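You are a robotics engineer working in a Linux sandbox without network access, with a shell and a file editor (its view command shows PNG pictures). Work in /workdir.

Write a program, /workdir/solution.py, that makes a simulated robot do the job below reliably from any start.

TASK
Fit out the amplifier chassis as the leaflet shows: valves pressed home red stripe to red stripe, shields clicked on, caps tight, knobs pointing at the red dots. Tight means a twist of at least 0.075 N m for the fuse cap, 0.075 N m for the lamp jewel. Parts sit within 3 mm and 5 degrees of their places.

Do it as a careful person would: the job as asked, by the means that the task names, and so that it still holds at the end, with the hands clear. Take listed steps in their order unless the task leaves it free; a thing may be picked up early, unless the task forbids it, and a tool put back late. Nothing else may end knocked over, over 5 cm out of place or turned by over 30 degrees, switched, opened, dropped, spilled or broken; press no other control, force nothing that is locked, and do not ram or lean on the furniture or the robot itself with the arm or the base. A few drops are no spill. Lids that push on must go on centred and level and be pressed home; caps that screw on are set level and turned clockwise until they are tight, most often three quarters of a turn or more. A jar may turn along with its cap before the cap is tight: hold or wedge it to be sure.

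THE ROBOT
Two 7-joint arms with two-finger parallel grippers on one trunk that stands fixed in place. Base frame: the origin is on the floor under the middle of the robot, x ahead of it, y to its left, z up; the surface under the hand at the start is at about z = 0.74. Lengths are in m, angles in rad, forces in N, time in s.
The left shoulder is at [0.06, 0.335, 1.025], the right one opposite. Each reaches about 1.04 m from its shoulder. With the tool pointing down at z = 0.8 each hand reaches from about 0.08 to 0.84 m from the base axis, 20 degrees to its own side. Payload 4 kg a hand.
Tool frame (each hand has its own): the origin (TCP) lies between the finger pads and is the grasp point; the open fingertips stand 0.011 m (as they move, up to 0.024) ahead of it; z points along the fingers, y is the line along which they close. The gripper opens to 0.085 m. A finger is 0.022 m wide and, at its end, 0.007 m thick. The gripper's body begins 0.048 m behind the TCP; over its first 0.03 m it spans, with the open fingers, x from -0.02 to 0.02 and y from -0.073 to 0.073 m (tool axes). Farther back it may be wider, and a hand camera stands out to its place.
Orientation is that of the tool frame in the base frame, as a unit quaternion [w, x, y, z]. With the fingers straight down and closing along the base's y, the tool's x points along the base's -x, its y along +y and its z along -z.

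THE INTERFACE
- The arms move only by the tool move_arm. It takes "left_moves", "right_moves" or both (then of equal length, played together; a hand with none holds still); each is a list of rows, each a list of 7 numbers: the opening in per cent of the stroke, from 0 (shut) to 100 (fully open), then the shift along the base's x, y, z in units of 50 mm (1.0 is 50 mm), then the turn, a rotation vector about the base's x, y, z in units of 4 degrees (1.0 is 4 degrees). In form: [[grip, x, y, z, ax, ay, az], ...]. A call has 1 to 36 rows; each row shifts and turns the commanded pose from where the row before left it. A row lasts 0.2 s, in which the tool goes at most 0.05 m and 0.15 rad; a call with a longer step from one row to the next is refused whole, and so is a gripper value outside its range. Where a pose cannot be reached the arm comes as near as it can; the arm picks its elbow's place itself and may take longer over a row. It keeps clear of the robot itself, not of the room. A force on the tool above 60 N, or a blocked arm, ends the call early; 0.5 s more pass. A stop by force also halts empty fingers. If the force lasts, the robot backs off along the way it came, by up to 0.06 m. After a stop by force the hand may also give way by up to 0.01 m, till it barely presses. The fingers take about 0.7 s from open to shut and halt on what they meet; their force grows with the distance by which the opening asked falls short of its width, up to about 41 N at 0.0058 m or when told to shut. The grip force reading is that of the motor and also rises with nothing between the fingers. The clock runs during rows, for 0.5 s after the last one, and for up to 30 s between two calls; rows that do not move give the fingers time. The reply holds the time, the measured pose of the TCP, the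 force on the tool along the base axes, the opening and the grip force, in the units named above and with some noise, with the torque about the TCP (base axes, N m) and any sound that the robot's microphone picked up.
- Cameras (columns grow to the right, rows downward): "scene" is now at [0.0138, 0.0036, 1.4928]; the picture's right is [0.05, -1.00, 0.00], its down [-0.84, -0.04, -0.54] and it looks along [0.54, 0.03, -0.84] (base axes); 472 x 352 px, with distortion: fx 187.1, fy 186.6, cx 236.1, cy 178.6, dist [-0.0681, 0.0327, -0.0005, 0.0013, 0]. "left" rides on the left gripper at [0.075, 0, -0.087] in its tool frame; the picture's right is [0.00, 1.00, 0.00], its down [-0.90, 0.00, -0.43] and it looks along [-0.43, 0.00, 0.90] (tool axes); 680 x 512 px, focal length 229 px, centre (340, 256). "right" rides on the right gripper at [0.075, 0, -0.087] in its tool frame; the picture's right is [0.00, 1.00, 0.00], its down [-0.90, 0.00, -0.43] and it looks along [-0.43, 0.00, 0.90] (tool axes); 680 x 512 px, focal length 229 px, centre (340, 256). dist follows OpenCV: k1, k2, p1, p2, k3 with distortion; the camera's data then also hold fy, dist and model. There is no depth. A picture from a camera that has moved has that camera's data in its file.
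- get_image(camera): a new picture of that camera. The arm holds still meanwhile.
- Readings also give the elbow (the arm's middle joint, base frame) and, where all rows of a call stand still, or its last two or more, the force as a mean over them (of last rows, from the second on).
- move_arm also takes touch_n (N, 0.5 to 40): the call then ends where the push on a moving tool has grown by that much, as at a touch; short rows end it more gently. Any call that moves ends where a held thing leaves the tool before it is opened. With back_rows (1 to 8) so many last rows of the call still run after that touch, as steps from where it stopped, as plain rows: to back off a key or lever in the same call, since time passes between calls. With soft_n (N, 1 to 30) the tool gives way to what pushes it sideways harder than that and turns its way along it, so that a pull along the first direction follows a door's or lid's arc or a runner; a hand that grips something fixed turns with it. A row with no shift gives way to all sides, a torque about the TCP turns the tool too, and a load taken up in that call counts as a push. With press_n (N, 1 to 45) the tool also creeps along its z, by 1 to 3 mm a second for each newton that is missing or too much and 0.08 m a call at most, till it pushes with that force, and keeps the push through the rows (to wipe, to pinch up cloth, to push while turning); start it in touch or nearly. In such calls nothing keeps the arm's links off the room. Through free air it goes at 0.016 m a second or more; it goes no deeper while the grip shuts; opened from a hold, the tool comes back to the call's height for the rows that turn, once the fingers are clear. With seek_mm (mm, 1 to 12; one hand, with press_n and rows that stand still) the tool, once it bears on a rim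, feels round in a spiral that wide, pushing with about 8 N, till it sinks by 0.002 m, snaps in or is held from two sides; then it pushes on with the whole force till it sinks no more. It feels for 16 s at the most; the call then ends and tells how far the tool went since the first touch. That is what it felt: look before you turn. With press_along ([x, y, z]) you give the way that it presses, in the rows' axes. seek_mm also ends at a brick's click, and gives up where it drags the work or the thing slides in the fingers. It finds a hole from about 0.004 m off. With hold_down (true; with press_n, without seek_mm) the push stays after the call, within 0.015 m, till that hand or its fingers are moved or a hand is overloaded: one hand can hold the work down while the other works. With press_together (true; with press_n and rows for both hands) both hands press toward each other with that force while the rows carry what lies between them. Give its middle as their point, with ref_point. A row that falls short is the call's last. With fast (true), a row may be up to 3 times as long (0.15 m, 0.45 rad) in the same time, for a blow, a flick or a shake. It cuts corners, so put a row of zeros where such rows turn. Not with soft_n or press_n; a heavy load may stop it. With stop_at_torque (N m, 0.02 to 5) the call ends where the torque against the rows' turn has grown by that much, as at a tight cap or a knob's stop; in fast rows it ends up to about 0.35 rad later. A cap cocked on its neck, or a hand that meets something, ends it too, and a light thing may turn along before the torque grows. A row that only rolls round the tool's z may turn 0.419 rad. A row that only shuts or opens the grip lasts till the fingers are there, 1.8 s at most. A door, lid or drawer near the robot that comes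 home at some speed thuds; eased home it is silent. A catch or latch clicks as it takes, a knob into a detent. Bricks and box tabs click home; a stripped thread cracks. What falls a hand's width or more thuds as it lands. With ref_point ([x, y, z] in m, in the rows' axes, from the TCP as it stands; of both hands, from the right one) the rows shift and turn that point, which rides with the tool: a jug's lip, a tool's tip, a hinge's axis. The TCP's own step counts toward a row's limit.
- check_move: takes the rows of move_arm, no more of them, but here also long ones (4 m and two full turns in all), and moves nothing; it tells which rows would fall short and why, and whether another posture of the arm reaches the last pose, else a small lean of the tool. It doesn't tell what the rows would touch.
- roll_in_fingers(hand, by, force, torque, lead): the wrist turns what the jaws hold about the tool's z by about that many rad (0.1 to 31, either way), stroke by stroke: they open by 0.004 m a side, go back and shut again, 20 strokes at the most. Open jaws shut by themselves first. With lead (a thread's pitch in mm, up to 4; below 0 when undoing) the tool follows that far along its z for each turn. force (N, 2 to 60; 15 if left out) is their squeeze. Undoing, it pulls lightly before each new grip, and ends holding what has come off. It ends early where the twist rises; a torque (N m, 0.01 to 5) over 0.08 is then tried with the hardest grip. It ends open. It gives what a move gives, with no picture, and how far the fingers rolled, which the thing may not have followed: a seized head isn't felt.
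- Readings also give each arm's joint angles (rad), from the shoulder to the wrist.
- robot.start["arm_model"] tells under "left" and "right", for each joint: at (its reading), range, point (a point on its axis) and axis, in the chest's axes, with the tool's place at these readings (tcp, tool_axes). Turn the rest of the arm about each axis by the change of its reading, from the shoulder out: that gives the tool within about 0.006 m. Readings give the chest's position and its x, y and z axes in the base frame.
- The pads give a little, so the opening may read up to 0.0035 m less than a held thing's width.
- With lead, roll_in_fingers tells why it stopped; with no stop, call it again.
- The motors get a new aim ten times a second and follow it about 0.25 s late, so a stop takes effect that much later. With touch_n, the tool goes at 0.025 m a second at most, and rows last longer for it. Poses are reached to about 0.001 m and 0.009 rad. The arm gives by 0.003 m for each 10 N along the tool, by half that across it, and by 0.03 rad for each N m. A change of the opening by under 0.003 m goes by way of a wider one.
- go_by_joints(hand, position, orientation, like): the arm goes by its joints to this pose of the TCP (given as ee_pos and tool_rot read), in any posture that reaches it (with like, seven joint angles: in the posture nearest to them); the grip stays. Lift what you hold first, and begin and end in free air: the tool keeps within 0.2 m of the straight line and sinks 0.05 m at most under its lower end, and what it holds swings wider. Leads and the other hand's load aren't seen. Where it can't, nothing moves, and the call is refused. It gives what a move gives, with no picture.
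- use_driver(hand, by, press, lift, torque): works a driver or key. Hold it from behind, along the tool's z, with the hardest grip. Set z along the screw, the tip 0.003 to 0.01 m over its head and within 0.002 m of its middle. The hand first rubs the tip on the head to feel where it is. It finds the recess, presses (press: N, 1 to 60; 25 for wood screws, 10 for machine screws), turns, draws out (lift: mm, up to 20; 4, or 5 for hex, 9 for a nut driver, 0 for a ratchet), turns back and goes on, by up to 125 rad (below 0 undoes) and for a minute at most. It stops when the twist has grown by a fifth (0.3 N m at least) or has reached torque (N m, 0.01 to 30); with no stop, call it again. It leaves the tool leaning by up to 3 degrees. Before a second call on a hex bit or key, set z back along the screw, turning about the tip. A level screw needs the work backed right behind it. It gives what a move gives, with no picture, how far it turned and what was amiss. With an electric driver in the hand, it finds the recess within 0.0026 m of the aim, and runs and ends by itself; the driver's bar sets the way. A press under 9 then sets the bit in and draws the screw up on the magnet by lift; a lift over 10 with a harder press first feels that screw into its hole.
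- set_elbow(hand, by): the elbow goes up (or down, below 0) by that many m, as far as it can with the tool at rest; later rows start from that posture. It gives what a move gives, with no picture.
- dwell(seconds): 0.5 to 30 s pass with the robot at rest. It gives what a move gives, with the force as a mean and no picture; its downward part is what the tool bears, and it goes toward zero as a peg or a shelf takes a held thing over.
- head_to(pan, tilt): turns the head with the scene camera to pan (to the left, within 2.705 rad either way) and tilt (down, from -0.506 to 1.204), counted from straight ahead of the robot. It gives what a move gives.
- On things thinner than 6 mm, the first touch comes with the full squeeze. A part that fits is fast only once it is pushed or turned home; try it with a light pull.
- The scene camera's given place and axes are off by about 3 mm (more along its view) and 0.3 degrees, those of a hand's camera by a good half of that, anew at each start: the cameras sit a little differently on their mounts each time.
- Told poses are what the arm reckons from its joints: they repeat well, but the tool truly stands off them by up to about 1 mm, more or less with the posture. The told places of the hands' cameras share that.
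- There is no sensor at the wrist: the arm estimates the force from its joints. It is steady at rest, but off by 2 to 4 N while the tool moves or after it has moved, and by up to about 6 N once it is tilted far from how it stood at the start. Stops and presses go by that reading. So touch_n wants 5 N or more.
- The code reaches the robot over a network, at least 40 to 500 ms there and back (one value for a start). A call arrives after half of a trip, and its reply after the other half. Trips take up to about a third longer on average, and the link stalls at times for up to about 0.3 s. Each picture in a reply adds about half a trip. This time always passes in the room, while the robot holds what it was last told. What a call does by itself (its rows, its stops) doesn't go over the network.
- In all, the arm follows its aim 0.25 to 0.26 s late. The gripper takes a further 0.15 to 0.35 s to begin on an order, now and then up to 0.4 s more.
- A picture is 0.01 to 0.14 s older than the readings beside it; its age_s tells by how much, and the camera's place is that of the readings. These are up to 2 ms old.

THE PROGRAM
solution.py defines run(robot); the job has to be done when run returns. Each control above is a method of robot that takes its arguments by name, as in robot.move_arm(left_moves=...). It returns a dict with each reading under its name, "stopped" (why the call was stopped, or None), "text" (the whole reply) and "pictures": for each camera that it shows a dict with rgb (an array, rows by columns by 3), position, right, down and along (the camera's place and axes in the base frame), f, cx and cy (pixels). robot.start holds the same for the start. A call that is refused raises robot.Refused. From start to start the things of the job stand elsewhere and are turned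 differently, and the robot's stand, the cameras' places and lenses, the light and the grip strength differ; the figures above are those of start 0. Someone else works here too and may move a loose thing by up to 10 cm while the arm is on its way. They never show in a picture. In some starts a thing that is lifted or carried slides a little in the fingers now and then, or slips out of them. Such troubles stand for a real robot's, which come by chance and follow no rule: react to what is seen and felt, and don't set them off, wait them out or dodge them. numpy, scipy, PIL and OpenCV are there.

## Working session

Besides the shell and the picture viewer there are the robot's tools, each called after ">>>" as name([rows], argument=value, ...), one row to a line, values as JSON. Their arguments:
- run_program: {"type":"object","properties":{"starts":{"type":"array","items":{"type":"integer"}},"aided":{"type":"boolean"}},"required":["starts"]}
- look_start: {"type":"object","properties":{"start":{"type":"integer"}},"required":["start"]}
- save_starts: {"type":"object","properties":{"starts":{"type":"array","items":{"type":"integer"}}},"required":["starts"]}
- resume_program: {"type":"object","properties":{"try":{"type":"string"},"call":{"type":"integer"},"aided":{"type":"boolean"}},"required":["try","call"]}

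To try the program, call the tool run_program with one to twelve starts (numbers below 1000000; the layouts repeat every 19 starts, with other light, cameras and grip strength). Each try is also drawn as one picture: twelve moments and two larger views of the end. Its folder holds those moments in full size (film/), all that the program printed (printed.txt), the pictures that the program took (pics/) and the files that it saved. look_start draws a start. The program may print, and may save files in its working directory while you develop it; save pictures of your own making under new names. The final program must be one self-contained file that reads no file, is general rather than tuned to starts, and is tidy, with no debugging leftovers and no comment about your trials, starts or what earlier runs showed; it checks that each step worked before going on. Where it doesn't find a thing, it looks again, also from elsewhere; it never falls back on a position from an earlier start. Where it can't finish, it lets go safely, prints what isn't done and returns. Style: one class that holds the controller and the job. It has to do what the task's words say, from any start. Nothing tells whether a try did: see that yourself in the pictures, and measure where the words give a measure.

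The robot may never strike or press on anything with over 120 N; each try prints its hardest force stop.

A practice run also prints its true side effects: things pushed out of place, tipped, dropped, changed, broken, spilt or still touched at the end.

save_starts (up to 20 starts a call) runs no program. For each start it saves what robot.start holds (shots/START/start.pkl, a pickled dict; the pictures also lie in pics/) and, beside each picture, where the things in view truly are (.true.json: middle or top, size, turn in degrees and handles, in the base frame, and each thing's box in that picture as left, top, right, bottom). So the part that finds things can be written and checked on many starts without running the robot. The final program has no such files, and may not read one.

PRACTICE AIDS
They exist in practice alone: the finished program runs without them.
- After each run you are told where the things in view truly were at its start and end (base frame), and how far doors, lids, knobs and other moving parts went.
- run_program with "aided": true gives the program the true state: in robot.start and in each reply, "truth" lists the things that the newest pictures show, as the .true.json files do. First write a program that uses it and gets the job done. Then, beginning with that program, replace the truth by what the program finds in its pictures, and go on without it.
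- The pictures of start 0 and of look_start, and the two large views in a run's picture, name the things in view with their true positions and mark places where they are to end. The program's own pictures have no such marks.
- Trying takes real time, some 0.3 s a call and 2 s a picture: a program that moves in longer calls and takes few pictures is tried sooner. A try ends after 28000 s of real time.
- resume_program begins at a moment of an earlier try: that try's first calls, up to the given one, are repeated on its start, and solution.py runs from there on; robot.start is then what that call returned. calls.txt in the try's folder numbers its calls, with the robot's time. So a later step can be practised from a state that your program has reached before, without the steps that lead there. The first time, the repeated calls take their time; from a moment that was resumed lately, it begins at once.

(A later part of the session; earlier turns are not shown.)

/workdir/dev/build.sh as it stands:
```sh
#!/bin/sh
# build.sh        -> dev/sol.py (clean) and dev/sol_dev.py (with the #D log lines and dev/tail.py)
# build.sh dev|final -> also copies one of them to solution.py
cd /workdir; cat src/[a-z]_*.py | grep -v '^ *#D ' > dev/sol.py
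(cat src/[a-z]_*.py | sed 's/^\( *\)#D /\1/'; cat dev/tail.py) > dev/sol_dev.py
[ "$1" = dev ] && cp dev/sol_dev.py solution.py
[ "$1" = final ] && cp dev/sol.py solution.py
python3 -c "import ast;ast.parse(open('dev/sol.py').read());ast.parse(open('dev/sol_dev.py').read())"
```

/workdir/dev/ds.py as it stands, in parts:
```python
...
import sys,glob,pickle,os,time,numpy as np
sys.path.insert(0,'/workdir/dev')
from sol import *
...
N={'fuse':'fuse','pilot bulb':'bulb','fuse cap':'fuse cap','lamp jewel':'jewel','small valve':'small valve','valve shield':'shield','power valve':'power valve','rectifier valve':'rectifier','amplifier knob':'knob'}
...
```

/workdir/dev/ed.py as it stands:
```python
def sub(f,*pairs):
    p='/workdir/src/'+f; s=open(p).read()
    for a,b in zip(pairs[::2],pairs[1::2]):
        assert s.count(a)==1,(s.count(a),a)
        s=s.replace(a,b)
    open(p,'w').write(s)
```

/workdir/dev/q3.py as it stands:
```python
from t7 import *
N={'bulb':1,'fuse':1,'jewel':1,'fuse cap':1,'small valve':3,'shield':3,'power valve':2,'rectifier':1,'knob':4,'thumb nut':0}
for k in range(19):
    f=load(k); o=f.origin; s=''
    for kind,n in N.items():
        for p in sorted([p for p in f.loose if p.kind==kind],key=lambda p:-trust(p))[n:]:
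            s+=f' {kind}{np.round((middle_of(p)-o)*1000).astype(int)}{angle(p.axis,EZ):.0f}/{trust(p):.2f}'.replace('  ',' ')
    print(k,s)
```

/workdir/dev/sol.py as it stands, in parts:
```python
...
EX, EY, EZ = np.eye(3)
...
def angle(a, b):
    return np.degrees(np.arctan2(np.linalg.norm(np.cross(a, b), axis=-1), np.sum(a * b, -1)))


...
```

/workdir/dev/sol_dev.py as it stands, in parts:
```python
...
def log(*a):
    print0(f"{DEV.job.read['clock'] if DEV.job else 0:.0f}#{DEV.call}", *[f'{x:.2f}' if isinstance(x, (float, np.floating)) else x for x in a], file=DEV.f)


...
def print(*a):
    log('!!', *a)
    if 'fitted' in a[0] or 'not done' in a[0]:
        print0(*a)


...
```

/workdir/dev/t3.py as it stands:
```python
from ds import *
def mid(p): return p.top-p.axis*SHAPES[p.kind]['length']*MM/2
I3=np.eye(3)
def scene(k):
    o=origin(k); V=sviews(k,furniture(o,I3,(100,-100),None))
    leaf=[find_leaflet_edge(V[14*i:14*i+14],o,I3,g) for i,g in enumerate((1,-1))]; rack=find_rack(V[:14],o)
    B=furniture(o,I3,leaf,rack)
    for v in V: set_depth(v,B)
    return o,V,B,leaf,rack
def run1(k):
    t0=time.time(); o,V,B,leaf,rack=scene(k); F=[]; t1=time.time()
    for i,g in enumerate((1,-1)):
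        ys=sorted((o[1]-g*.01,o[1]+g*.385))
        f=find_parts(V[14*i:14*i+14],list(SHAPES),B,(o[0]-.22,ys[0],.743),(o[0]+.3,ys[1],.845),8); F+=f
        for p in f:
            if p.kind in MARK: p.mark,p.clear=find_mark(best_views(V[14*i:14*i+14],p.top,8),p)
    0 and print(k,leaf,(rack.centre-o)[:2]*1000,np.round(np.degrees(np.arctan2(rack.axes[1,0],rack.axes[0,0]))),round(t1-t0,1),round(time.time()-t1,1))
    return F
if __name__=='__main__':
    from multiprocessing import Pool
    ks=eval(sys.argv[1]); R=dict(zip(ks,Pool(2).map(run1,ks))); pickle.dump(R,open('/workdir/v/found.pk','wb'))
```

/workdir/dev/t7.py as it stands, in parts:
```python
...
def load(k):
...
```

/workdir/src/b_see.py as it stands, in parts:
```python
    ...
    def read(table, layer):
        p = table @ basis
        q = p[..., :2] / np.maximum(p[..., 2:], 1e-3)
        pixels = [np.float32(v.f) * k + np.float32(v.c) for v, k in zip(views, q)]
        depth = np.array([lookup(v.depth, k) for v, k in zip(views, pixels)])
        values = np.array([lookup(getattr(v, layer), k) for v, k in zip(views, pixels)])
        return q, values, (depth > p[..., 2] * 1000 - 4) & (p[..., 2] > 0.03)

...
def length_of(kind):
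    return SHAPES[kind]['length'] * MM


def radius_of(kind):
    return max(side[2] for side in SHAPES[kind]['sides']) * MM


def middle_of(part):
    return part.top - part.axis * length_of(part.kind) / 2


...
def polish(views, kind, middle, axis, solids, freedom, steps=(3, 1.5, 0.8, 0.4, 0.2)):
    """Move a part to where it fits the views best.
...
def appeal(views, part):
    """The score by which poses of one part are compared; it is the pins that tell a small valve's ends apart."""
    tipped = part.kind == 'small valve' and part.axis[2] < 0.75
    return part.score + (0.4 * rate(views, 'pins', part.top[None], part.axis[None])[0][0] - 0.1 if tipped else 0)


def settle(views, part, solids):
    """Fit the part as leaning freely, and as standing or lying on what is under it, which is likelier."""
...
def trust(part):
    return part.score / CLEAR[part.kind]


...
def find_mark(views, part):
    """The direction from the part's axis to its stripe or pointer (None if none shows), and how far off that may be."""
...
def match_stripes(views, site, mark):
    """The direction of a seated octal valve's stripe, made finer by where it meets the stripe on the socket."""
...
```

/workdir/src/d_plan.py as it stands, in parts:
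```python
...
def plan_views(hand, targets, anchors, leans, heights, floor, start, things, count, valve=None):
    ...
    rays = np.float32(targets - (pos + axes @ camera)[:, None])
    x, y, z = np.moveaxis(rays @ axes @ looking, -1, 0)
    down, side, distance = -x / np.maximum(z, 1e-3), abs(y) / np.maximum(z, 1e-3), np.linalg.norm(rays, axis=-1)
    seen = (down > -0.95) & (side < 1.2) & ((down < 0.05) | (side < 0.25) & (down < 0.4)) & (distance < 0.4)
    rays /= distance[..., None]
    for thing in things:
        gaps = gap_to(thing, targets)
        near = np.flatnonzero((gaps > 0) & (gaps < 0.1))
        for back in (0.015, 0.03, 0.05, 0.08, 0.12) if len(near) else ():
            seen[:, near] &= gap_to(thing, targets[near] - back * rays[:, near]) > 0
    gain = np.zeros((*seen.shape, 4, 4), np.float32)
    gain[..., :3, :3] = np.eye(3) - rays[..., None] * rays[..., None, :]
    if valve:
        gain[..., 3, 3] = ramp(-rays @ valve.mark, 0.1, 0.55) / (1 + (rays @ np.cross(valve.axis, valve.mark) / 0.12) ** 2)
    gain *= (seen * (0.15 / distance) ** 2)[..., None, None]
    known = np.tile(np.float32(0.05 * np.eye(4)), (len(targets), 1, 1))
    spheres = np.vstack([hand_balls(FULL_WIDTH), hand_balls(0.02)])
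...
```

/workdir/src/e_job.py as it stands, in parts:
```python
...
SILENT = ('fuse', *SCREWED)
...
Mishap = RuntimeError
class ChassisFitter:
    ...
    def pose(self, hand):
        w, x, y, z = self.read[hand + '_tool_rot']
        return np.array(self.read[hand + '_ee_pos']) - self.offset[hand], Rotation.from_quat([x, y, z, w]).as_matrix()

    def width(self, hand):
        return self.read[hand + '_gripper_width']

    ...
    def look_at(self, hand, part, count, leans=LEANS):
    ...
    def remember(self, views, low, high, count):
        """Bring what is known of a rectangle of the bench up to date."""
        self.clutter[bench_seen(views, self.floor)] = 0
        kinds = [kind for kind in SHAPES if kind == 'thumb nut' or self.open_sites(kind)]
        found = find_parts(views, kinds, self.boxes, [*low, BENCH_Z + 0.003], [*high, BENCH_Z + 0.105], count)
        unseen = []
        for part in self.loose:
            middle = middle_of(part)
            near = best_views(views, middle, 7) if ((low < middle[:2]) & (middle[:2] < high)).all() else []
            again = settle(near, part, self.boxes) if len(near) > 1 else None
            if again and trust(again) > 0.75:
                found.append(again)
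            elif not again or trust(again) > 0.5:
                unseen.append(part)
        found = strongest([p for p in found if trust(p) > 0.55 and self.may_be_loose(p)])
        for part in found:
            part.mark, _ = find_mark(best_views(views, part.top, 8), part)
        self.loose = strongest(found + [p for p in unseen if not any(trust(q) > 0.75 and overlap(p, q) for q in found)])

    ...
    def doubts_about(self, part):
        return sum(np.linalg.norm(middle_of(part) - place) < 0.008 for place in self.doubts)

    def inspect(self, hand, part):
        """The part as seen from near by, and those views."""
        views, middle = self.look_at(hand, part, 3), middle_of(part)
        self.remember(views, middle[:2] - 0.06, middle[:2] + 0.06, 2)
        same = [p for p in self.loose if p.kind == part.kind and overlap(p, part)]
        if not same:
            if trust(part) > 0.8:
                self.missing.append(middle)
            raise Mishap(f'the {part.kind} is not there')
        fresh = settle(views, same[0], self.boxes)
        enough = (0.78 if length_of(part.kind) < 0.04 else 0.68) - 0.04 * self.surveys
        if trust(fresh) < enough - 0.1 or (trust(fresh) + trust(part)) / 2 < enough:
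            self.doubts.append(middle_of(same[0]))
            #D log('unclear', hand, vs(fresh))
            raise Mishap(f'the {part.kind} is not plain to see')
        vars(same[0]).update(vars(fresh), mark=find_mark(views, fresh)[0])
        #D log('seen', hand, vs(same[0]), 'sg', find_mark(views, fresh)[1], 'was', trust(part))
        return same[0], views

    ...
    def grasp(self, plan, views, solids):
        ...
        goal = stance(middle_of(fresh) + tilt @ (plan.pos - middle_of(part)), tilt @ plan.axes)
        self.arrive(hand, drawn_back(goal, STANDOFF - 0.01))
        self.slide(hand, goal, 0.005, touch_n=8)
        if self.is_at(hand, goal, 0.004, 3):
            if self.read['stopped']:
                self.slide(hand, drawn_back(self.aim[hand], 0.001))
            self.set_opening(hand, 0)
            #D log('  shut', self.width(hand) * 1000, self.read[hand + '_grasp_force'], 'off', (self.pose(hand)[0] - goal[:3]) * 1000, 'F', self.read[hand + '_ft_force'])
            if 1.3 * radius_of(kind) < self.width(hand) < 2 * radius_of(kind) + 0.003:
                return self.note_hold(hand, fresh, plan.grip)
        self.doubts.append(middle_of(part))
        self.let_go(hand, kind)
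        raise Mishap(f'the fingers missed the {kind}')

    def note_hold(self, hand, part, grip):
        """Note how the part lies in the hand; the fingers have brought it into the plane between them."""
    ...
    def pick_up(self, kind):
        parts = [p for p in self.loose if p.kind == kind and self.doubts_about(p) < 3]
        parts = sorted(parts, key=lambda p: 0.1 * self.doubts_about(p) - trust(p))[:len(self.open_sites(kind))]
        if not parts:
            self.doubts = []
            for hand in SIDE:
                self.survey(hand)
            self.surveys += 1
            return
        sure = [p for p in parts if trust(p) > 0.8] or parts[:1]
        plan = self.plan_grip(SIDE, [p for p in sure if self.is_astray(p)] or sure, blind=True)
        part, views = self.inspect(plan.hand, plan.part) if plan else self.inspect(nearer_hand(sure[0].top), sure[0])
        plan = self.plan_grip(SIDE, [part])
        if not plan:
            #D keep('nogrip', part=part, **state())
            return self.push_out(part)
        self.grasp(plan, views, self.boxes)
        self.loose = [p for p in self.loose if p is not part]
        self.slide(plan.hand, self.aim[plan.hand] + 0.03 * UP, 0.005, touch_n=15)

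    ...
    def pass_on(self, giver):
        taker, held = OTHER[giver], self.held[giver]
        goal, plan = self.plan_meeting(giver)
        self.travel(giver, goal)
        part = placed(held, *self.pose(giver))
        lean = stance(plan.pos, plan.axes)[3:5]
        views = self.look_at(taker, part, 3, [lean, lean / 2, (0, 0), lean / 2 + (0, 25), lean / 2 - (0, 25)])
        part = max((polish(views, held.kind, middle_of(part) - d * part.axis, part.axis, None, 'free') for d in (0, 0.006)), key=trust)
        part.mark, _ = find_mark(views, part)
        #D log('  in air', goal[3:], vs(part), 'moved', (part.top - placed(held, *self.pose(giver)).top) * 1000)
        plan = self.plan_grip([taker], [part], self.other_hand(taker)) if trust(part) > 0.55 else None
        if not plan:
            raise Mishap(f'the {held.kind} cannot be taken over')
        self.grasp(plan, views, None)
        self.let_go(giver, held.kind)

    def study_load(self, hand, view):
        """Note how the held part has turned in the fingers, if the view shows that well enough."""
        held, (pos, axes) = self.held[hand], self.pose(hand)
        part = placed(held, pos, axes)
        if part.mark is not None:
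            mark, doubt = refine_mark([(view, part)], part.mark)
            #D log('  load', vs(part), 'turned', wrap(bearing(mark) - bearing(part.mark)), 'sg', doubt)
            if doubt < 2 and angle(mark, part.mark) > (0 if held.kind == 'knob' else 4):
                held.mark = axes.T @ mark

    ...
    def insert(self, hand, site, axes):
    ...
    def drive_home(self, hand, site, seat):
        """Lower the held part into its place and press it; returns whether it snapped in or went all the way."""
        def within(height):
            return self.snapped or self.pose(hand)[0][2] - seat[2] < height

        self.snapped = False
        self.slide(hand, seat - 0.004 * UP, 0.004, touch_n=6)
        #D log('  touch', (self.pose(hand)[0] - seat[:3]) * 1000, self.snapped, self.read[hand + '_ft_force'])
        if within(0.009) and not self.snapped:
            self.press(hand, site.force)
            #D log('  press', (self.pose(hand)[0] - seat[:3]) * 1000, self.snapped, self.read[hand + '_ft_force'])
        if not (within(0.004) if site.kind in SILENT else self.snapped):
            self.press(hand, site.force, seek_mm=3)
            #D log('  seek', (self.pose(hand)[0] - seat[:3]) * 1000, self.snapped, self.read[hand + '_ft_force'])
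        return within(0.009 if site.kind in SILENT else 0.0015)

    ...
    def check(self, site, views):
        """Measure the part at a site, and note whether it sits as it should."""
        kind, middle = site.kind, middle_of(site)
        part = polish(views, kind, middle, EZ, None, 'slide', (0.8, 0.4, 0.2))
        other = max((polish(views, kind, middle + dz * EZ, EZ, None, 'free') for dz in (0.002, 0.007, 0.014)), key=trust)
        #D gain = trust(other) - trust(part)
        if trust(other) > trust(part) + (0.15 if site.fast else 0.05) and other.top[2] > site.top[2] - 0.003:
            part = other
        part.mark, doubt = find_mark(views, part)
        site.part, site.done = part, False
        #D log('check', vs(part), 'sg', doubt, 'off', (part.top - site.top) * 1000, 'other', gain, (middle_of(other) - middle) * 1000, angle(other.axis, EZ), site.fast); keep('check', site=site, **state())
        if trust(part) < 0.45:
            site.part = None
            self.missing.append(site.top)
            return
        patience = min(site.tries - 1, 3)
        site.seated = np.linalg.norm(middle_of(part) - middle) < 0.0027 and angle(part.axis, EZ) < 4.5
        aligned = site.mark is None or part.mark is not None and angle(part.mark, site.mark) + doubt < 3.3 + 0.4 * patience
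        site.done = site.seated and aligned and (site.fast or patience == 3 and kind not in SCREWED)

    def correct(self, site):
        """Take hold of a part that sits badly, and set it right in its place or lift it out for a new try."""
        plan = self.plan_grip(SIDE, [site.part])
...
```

View /workdir/v/a.png

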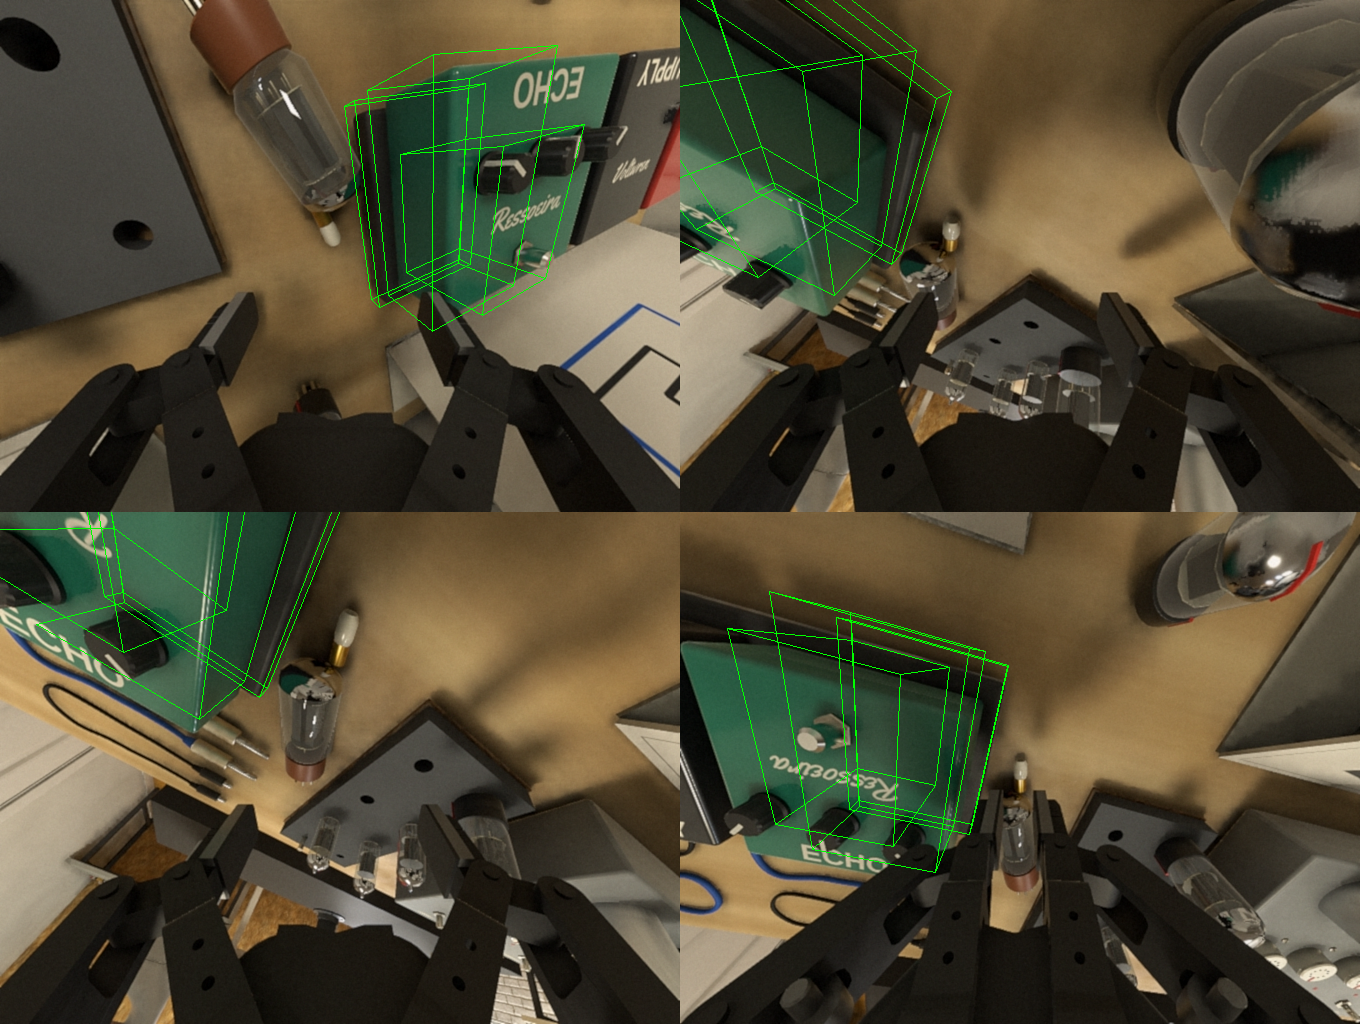

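```bash
cd /workdir/dev && export OMP_NUM_THREADS=1 OPENBLAS_NUM_THREADS=1 && cat > /tmp/e2.py <<'E'
import sys; sys.path.insert(0,'/workdir/dev')
from ed import sub
sub('d_plan.py',"for back in (0.015, 0.03, 0.05, 0.08, 0.12) if len(near) else ():","for back in (0.008, 0.016, 0.026, 0.038, 0.052, 0.07, 0.092, 0.12) if len(near) else ():")
sub('e_job.py',
"""            again = settle(near, part, self.boxes) if len(near) > 1 else None
            if again and trust(again) > 0.75:
                found.append(again)
            elif not again or trust(again) > 0.5:
                unseen.append(part)
""","""            if len(near) < 2:
                unseen.append(part)
                continue
            again = settle(near, part, self.boxes)
            if trust(again) < 0.5:
                self.missing += [middle] * (trust(part) > 0.8 and part.kind in kinds[:-1])
                continue
            if np.linalg.norm(middle_of(again) - middle) < 0.003 and angle(again.axis, part.axis) < 10:
                again.score = max(again.score, (again.score + part.score) / 2)
            if trust(again) > 0.75:
                found.append(again)
            else:
                unseen.append(part)
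""",
"""        views, middle = self.look_at(hand, part, 3), middle_of(part)
""","""        views, middle = self.look_at(hand, part, 4), middle_of(part)
""",
"""            if trust(part) > 0.8:
                self.missing.append(middle)
            raise Mishap(f'the {part.kind} is not there')
""","""            raise Mishap(f'the {part.kind} is not there')
""",
"""        enough = (0.78 if length_of(part.kind) < 0.04 else 0.68) - 0.04 * self.surveys
""","""        enough = (0.78 if length_of(part.kind) < 0.04 else 0.68) - 0.04 * min(self.surveys, 2.5)
""",
"""            if 1.3 * radius_of(kind) < self.width(hand) < 2 * radius_of(kind) + 0.003:
                return self.note_hold(hand, fresh, plan.grip)
        self.doubts.append(middle_of(part))
""","""            if 1.3 * radius_of(kind) < self.width(hand) < 2 * radius_of(kind) + 0.003:
                return self.note_hold(hand, fresh, plan.grip)
        #D log('  missed', 'off', (self.pose(hand)[0] - goal[:3]) * 1000, 'F', self.read[hand + '_ft_force'], self.read[hand + '_ft_torque'])
        self.doubts.append(middle_of(part))
        self.shunned.append((hand, goal))
""",
"self.doubts_about(p) < 3]","self.doubts_about(p) < (3 if trust(p) > 0.75 else 1)]",
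"""        part = max((polish(views, held.kind, middle_of(part) - d * part.axis, part.axis, None, 'free') for d in (0, 0.006)), key=trust)
""","""        fits = [polish(views, held.kind, middle_of(part) - slid * part.axis, end * part.axis, None, 'free')
                for slid, end in product((0, 0.006), (1, -1))]
        part = max(fits, key=lambda fit: appeal(views, fit) + 0.04 * fit.axis @ part.axis)
""",
"(0 if held.kind == 'knob' else 4)","(0 if held.kind == 'knob' else 5)",
'''        """Lower the held part into its place and press it; returns whether it snapped in or went all the way."""
        def within(height):
            return self.snapped or self.pose(hand)[0][2] - seat[2] < height
''','''        """Lower the held part into its place and press it; returns whether it snapped in or, if silent, went in."""
        def height():
            return self.pose(hand)[0][2] - seat[2]
''',
"""        if within(0.009) and not self.snapped:
""","""        if height() < -0.003 and not self.snapped:
            return False
        if height() < 0.009 and not self.snapped:
""",
"        if not (within(0.004) if site.kind in SILENT else self.snapped):","        if not (height() < 0.004 if site.kind in SILENT else self.snapped):",
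"        return within(0.009 if site.kind in SILENT else 0.0015)","        return -0.003 < height() < 0.009 if site.kind in SILENT else self.snapped",
"""        part.mark, doubt = find_mark(views, part)
        site.part, site.done = part, False
""","""        site.seated = np.linalg.norm(middle_of(part) - middle) < 0.0027 and angle(part.axis, EZ) < 4.5
        part.mark, doubt = find_mark(views, part)
        if site.seated and part.mark is not None and kind in ('power valve', 'rectifier'):
            part.mark = match_stripes(views, site, part.mark)
        site.part, site.done = part, False
""",
"""        patience = min(site.tries - 1, 3)
        site.seated = np.linalg.norm(middle_of(part) - middle) < 0.0027 and angle(part.axis, EZ) < 4.5
""","""        patience = min(site.tries - 1, 3)
""")
E
python3 /tmp/e2.py && sh build.sh dev && (time python3 t7.py prep "range(19)") 2>&1 | tail -4 && python3 q3.py | cut -c1-330; cat t3b.py | head -30
```

```text
real	3m7.716s
user	4m53.429s
sys	0m1.422s
0  fuse[-86 390 -53]90/0.63 fuse[-45 388 -47]80/0.62 fuse[-150 -393 -53]90/0.57 knob[-139 -389 -46]136/0.66 thumb nut[ -73 -350 -51]0/1.22 thumb nut[ 39 -350 -51]0/1.20 thumb nut[ -17 -350 -51]0/1.19 thumb nut[ 95 -350 -51]0/1.16 thumb nut[ 48 257 -48]90/0.65 thumb nut[-170 377 -48]90/0.63 thumb nut[-129 377 -48]90/0.62 thumb nu
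1  fuse[-37 406 -45]81/0.68 fuse[-151 -392 -53]90/0.58 small valve[-94 155 -38]53/0.59 knob[-139 -394 -46]125/0.69 thumb nut[ -74 -350 -51]0/1.29 thumb nut[ 38 -350 -51]0/1.28 thumb nut[ -18 -350 -51]0/1.24 thumb nut[ 94 -350 -51]0/1.20 thumb nut[-128 378 -48]90/0.67 thumb nut[-170 378 -48]90/0.66 thumb nut[125 368 -36]90/0.64 t
2  bulb[-148 -395 -52]90/0.65 fuse[-87 390 -53]90/0.61 fuse[-45 388 -47]79/0.59 knob[-137 -394 -48]0/0.63 thumb nut[ -74 -349 -51]0/1.17 thumb nut[ 38 -349 -51]0/1.16 thumb nut[ -18 -350 -51]0/1.14 thumb nut[ 94 -349 -51]0/1.11 thumb nut[-170 378 -48]90/0.66 thumb nut[ 57 367 -36]90/0.65 thumb nut[ 89 367 -36]90/0.63 thumb nut[ 
3  fuse[-86 389 -53]90/0.59 fuse[-49 388 -45]77/0.58 small valve[200 218 52]28/0.55 knob[-141 -392 -47]59/0.65 thumb nut[ -72 -350 -51]0/1.21 thumb nut[ 40 -350 -51]0/1.19 thumb nut[ -16 -350 -51]0/1.15 thumb nut[ 96 -350 -51]0/1.13 thumb nut[ 29 367 -36]90/0.67 thumb nut[ 90 367 -36]90/0.63 thumb nut[109 367 -36]90/0.62 thumb n
4  bulb[-146 -395 -52]90/0.66 fuse[15 -3 5]61/0.60 fuse[-86 390 -53]90/0.59 fuse[-45 387 -47]74/0.58 fuse[-85 356 -53]90/0.56 knob[-137 -393 -46]123/0.67 thumb nut[ -72 -349 -51]0/1.22 thumb nut[ 40 -349 -51]0/1.21 thumb nut[ -16 -349 -51]0/1.19 thumb nut[ 96 -349 -51]0/1.16 thumb nut[ 30 367 -36]90/0.65 thumb nut[-128 378 -48]9
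5  bulb[-148 -395 -52]90/0.63 fuse[-29 411 -45]81/0.69 fuse[-71 414 -53]90/0.61 knob[-135 -392 -48]0/0.61 thumb nut[ -74 -350 -51]0/1.23 thumb nut[ -18 -350 -51]0/1.21 thumb nut[ 38 -350 -51]0/1.21 thumb nut[ 94 -350 -51]0/1.14 thumb nut[ 29 367 -36]90/0.68 thumb nut[-170 377 -48]90/0.66 thumb nut[-128 377 -48]90/0.66 thumb nut[
6  fuse[-45 388 -47]78/0.60 fuse[-86 390 -53]90/0.60 fuse[-85 357 -53]90/0.56 knob[-140 -392 -46]90/0.65 thumb nut[ -72 -350 -51]0/1.14 thumb nut[ 40 -350 -51]0/1.11 thumb nut[ -16 -350 -51]0/1.10 thumb nut[ 96 -349 -51]0/1.08 thumb nut[-128 378 -48]90/0.62 thumb nut[-170 378 -48]90/0.60 thumb nut[ 91 367 -36]90/0.59
7  fuse[-45 388 -47]80/0.62 fuse[-85 390 -53]90/0.60 fuse[-149 -393 -53]90/0.55 rectifier[ -3 -72 61]177/0.57 knob[-137 -391 -45]136/0.62 thumb nut[ -73 -351 -51]0/1.10 thumb nut[ -17 -351 -51]0/1.08 thumb nut[ 39 -351 -51]0/1.08 thumb nut[ 95 -351 -51]0/1.05 thumb nut[-128 378 -48]90/0.59 thumb nut[ 30 367 -36]90/0.58 thumb nut
8  fuse[-45 388 -45]79/0.60 fuse[-85 388 -45]79/0.60 knob[-142 -393 -46]131/0.66 thumb nut[ -74 -350 -51]0/1.19 thumb nut[ 39 -350 -51]0/1.18 thumb nut[ -17 -350 -51]0/1.14 thumb nut[ 95 -350 -51]0/1.11 thumb nut[ 31 367 -36]90/0.66 thumb nut[ 83 367 -36]90/0.63 thumb nut[ 44 367 -36]90/0.63 thumb nut[-128 379 -48]90/0.62 thumb 
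9  fuse[-86 391 -53]90/0.64 fuse[-45 388 -47]79/0.63 fuse[-85 357 -53]90/0.60 fuse[-149 -391 -53]90/0.58 knob[-141 -391 -46]90/0.67 thumb nut[ -72 -349 -51]0/1.24 thumb nut[ 40 -349 -51]0/1.23 thumb nut[ -16 -349 -51]0/1.20 thumb nut[ 96 -349 -51]0/1.17 thumb nut[ 30 367 -36]90/0.65 thumb nut[-128 378 -48]90/0.62 thumb nut[-170 
10  fuse[-44 388 -47]103/0.60 fuse[-86 391 -53]90/0.60 fuse[-150 -391 -53]90/0.58 small valve[ 2 -92 11]90/0.57 knob[-143 -393 -48]37/0.66 knob[228 381 19]86/0.56 thumb nut[ -74 -349 -51]0/1.23 thumb nut[ 38 -349 -51]0/1.21 thumb nut[ -18 -350 -51]0/1.20 thumb nut[ 94 -349 -51]0/1.16 thumb nut[ 30 367 -36]90/0.64 thumb nut[-170 
11  bulb[-148 -395 -52]90/0.64 fuse[-29 401 -46]83/0.65 fuse[-70 388 -46]85/0.62 shield[207 383 -5]169/0.57 knob[-138 -390 -45]135/0.61 thumb nut[ -73 -350 -51]0/1.12 thumb nut[ -17 -350 -51]0/1.09 thumb nut[ 39 -350 -51]0/1.09 thumb nut[ 95 -350 -51]0/1.05 thumb nut[-129 379 -48]90/0.72 thumb nut[ 29 367 -36]90/0.70 thumb nut[ 
12  fuse[-45 387 -46]74/0.60 fuse[-86 389 -53]90/0.59 small valve[264 206 -26]90/0.67 knob[-138 -389 -44]137/0.67 thumb nut[ -73 -350 -51]0/1.13 thumb nut[ -17 -350 -51]0/1.12 thumb nut[ 39 -350 -51]0/1.11 thumb nut[ 95 -350 -51]0/1.05 thumb nut[ 29 367 -36]90/0.66 thumb nut[-128 377 -48]90/0.62 thumb nut[ 81 367 -36]90/0.60 thu
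13  fuse[-84 414 -53]90/0.56 small valve[  9 -108  26]90/0.57 knob[-141 -393 -46]90/0.66 knob[ -4 -25 25]90/0.55 thumb nut[ -73 -350 -51]0/1.13 thumb nut[ 39 -349 -51]0/1.12 thumb nut[ -17 -350 -51]0/1.11 thumb nut[ 95 -350 -51]0/1.06 thumb nut[ 69 274 -48]90/0.78 thumb nut[-128 378 -48]90/0.62 thumb nut[111 367 -36]90/0.62 thum
14  bulb[-148 -395 -52]90/0.64 fuse[-45 388 -47]81/0.60 fuse[-86 390 -53]90/0.58 knob[-139 -392 -43]119/0.68 thumb nut[ -74 -350 -51]0/1.28 thumb nut[ 38 -350 -51]0/1.27 thumb nut[ -18 -350 -51]0/1.25 thumb nut[ 94 -351 -51]0/1.22 thumb nut[-129 378 -48]90/0.66 thumb nut[-170 378 -48]90/0.66 thumb nut[-12 219 -31]0/0.56
15  bulb[-148 -395 -52]90/0.65 fuse[-86 390 -53]90/0.63 fuse[-45 388 -46]83/0.63 fuse[-87 388 -47]83/0.61 fuse[ 10 -21 20]38/0.55 small valve[  9 -108  26]90/0.58 knob[-137 -395 -48]0/0.63 thumb nut[ -74 -350 -51]0/1.13 thumb nut[ 39 -350 -51]0/1.11 thumb nut[ -17 -350 -51]0/1.11 thumb nut[ 95 -350 -51]0/1.07 thumb nut[ 29 367 -
16  fuse[-48 388 -47]73/0.63 fuse[-85 391 -53]90/0.61 fuse[16 -9 3]90/0.56 small valve[  7 -108  26]90/0.57 knob[-138 -394 -46]90/0.64 thumb nut[ -74 -350 -51]0/1.11 thumb nut[ -18 -350 -51]0/1.08 thumb nut[ 38 -350 -51]0/1.07 thumb nut[ 94 -350 -51]0/1.05 thumb nut[-170 378 -48]90/0.64 thumb nut[-129 378 -48]90/0.64 thumb nut[1
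17  bulb[-147 -396 -52]90/0.66 fuse[-71 363 -53]90/0.61 fuse[-38 378 -53]90/0.59 fuse[-39 376 -45]78/0.59 fuse[-57 332 -53]90/0.55 thumb nut[ 39 -351 -51]0/1.20 thumb nut[ -73 -351 -51]0/1.20 thumb nut[ -18 -351 -51]0/1.17 thumb nut[ 95 -352 -51]0/1.16 thumb nut[ 29 367 -36]90/0.68 thumb nut[125 367 -36]90/0.63 thumb nut[ 86 367
18  bulb[-148 -395 -52]90/0.64 fuse[-86 390 -53]90/0.60 fuse[-45 388 -47]80/0.60 fuse[-86 387 -45]77/0.59 knob[-138 -389 -44]137/0.63 thumb nut[ 39 -350 -51]0/1.19 thumb nut[ -73 -350 -51]0/1.18 thumb nut[ -18 -350 -51]0/1.16 thumb nut[ 95 -350 -51]0/1.13 thumb nut[ 30 367 -36]90/0.69 thumb nut[-129 385 -48]90/0.67 thumb nut[ 77
from t3 import *
R=L('/workdir/v/found.pk'); S={}; M={}
for k,F in R.items():
    P=[t for t in T[k] if t['name'] in N]; o=origin(k)
    for t in P:
        m=[p for p in F if p.kind==N[t['name']] and np.linalg.norm(mid(p)-t['centre'])<.008]
        if not m: print(k,'MISS',t['name'],(t['centre']-o)*1000,t['tilt']); continue
        p=max(m,key=lambda p:p.score); e=(mid(p)-t['centre'])*1000; te=angle(p.axis,EZ)-t['tilt']
        S.setdefault(p.kind,[[],[]])[0].append([trust(p),*e,te])
        if p.kind in MARK and t['tilt']<2: M.setdefault(p.kind,[]).append((wrap(np.degrees(np.arctan2(p.mark[1],p.mark[0]))-t['yaw']-(90 if p.kind=='knob' else -90)),p.clear))
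        if np.linalg.norm(e)>3 or abs(te)>6: print(k,'POOR',p.kind,e,round(te),t['tilt'],round(p.score,2))
        for q in F:
            if q.kind!=p.kind and q.score>p.score-.1 and np.linalg.norm(mid(q)-mid(p))<.025: print(k,'RIVAL',p.kind,round(p.score,2),q.kind,round(q.score,2))
    for p in F:
        if min(np.linalg.norm(mid(p)-t['centre'])-max(t['size'])/2 for t in P)>.008: S.setdefault(p.kind,[[],[]])[1].append((round(trust(p),2),k,*np.round((mid(p)-o)*1000).astype(int).tolist(),round(angle(p.axis,EZ))))
for n,(a,b) in S.items():
    if not a: continue
    a=np.array(a); print(n,len(a),'score',np.percentile(a[:,0],[0,10,50]),'err',a[:,1:].mean(0),a[:,1:].std(0)); print('     false',*[' '.join(map(str,x))+' |' for x in sorted(b,reverse=True)[:4]])
for n,m in M.items():
    m=np.array(m); print(n,'mark err',m[:,0].mean().round(1),m[:,0].std().round(1),np.sort(abs(m[:,0]))[-4:],'clear',np.percentile(m[:,1],[0,10,50]))
```

```bash
cd /workdir/dev && export OMP_NUM_THREADS=1 OPENBLAS_NUM_THREADS=1 && cat > q21.py <<'E'
from t7 import *
S={}
for k in range(19):
    f=load(k)
    for t in T[k]:
        if t['name'] in N:
            m=[p for p in f.loose if p.kind==N[t['name']] and np.linalg.norm(middle_of(p)-t['centre'])<.008]
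            if not m: print(k,'MISS',t['name'],(t['centre']-f.origin)*1000,t['tilt']); continue
            p=m[0]; S.setdefault(p.kind,[]).append((round(trust(p),2),k))
            if abs(angle(p.axis,EZ)-t['tilt'])>6 or np.linalg.norm(middle_of(p)-t['centre'])>.004: print(k,'POOR',p.kind,round(angle(p.axis,EZ)),t['tilt'],(middle_of(p)-t['centre'])*1000,round(trust(p),2))
for k,v in S.items(): print(k,[(float(a),b) for a,b in sorted(v)[:4]],sorted(v)[len(v)//2][0])
E
python3 q21.py
```

```text
1 MISS small valve [-97.26 156.92 -46.5 ] 90
3 POOR jewel 49 0 [-0.82  2.01  2.01] 0.79
11 POOR small valve 58 69 [ 0.9  -0.69  2.89] 0.87
17 POOR small valve 23 26 [ 1.29  3.25 -3.44] 0.81
fuse [(0.94, 8), (1.01, 4), (1.02, 6), (1.07, 9)] 1.1
bulb [(0.84, 7), (0.98, 3), (0.99, 4), (0.99, 6)] 1.03
fuse cap [(0.95, 11), (0.95, 12), (0.97, 7), (0.98, 0)] 1.0
jewel [(0.79, 3), (0.96, 16), (0.99, 7), (0.99, 15)] 1.03
small valve [(0.72, 8), (0.79, 13), (0.81, 17), (0.87, 11)] 1.01
shield [(0.89, 12), (0.9, 16), (0.92, 6), (0.93, 11)] 1.01
power valve [(0.9, 4), (0.92, 4), (0.92, 9), (0.94, 6)] 1.05
rectifier [(0.9, 9), (0.95, 4), (0.97, 3), (0.98, 6)] 1.06
knob [(0.96, 7), (0.99, 6), (0.99, 8), (0.99, 11)] 1.08
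```

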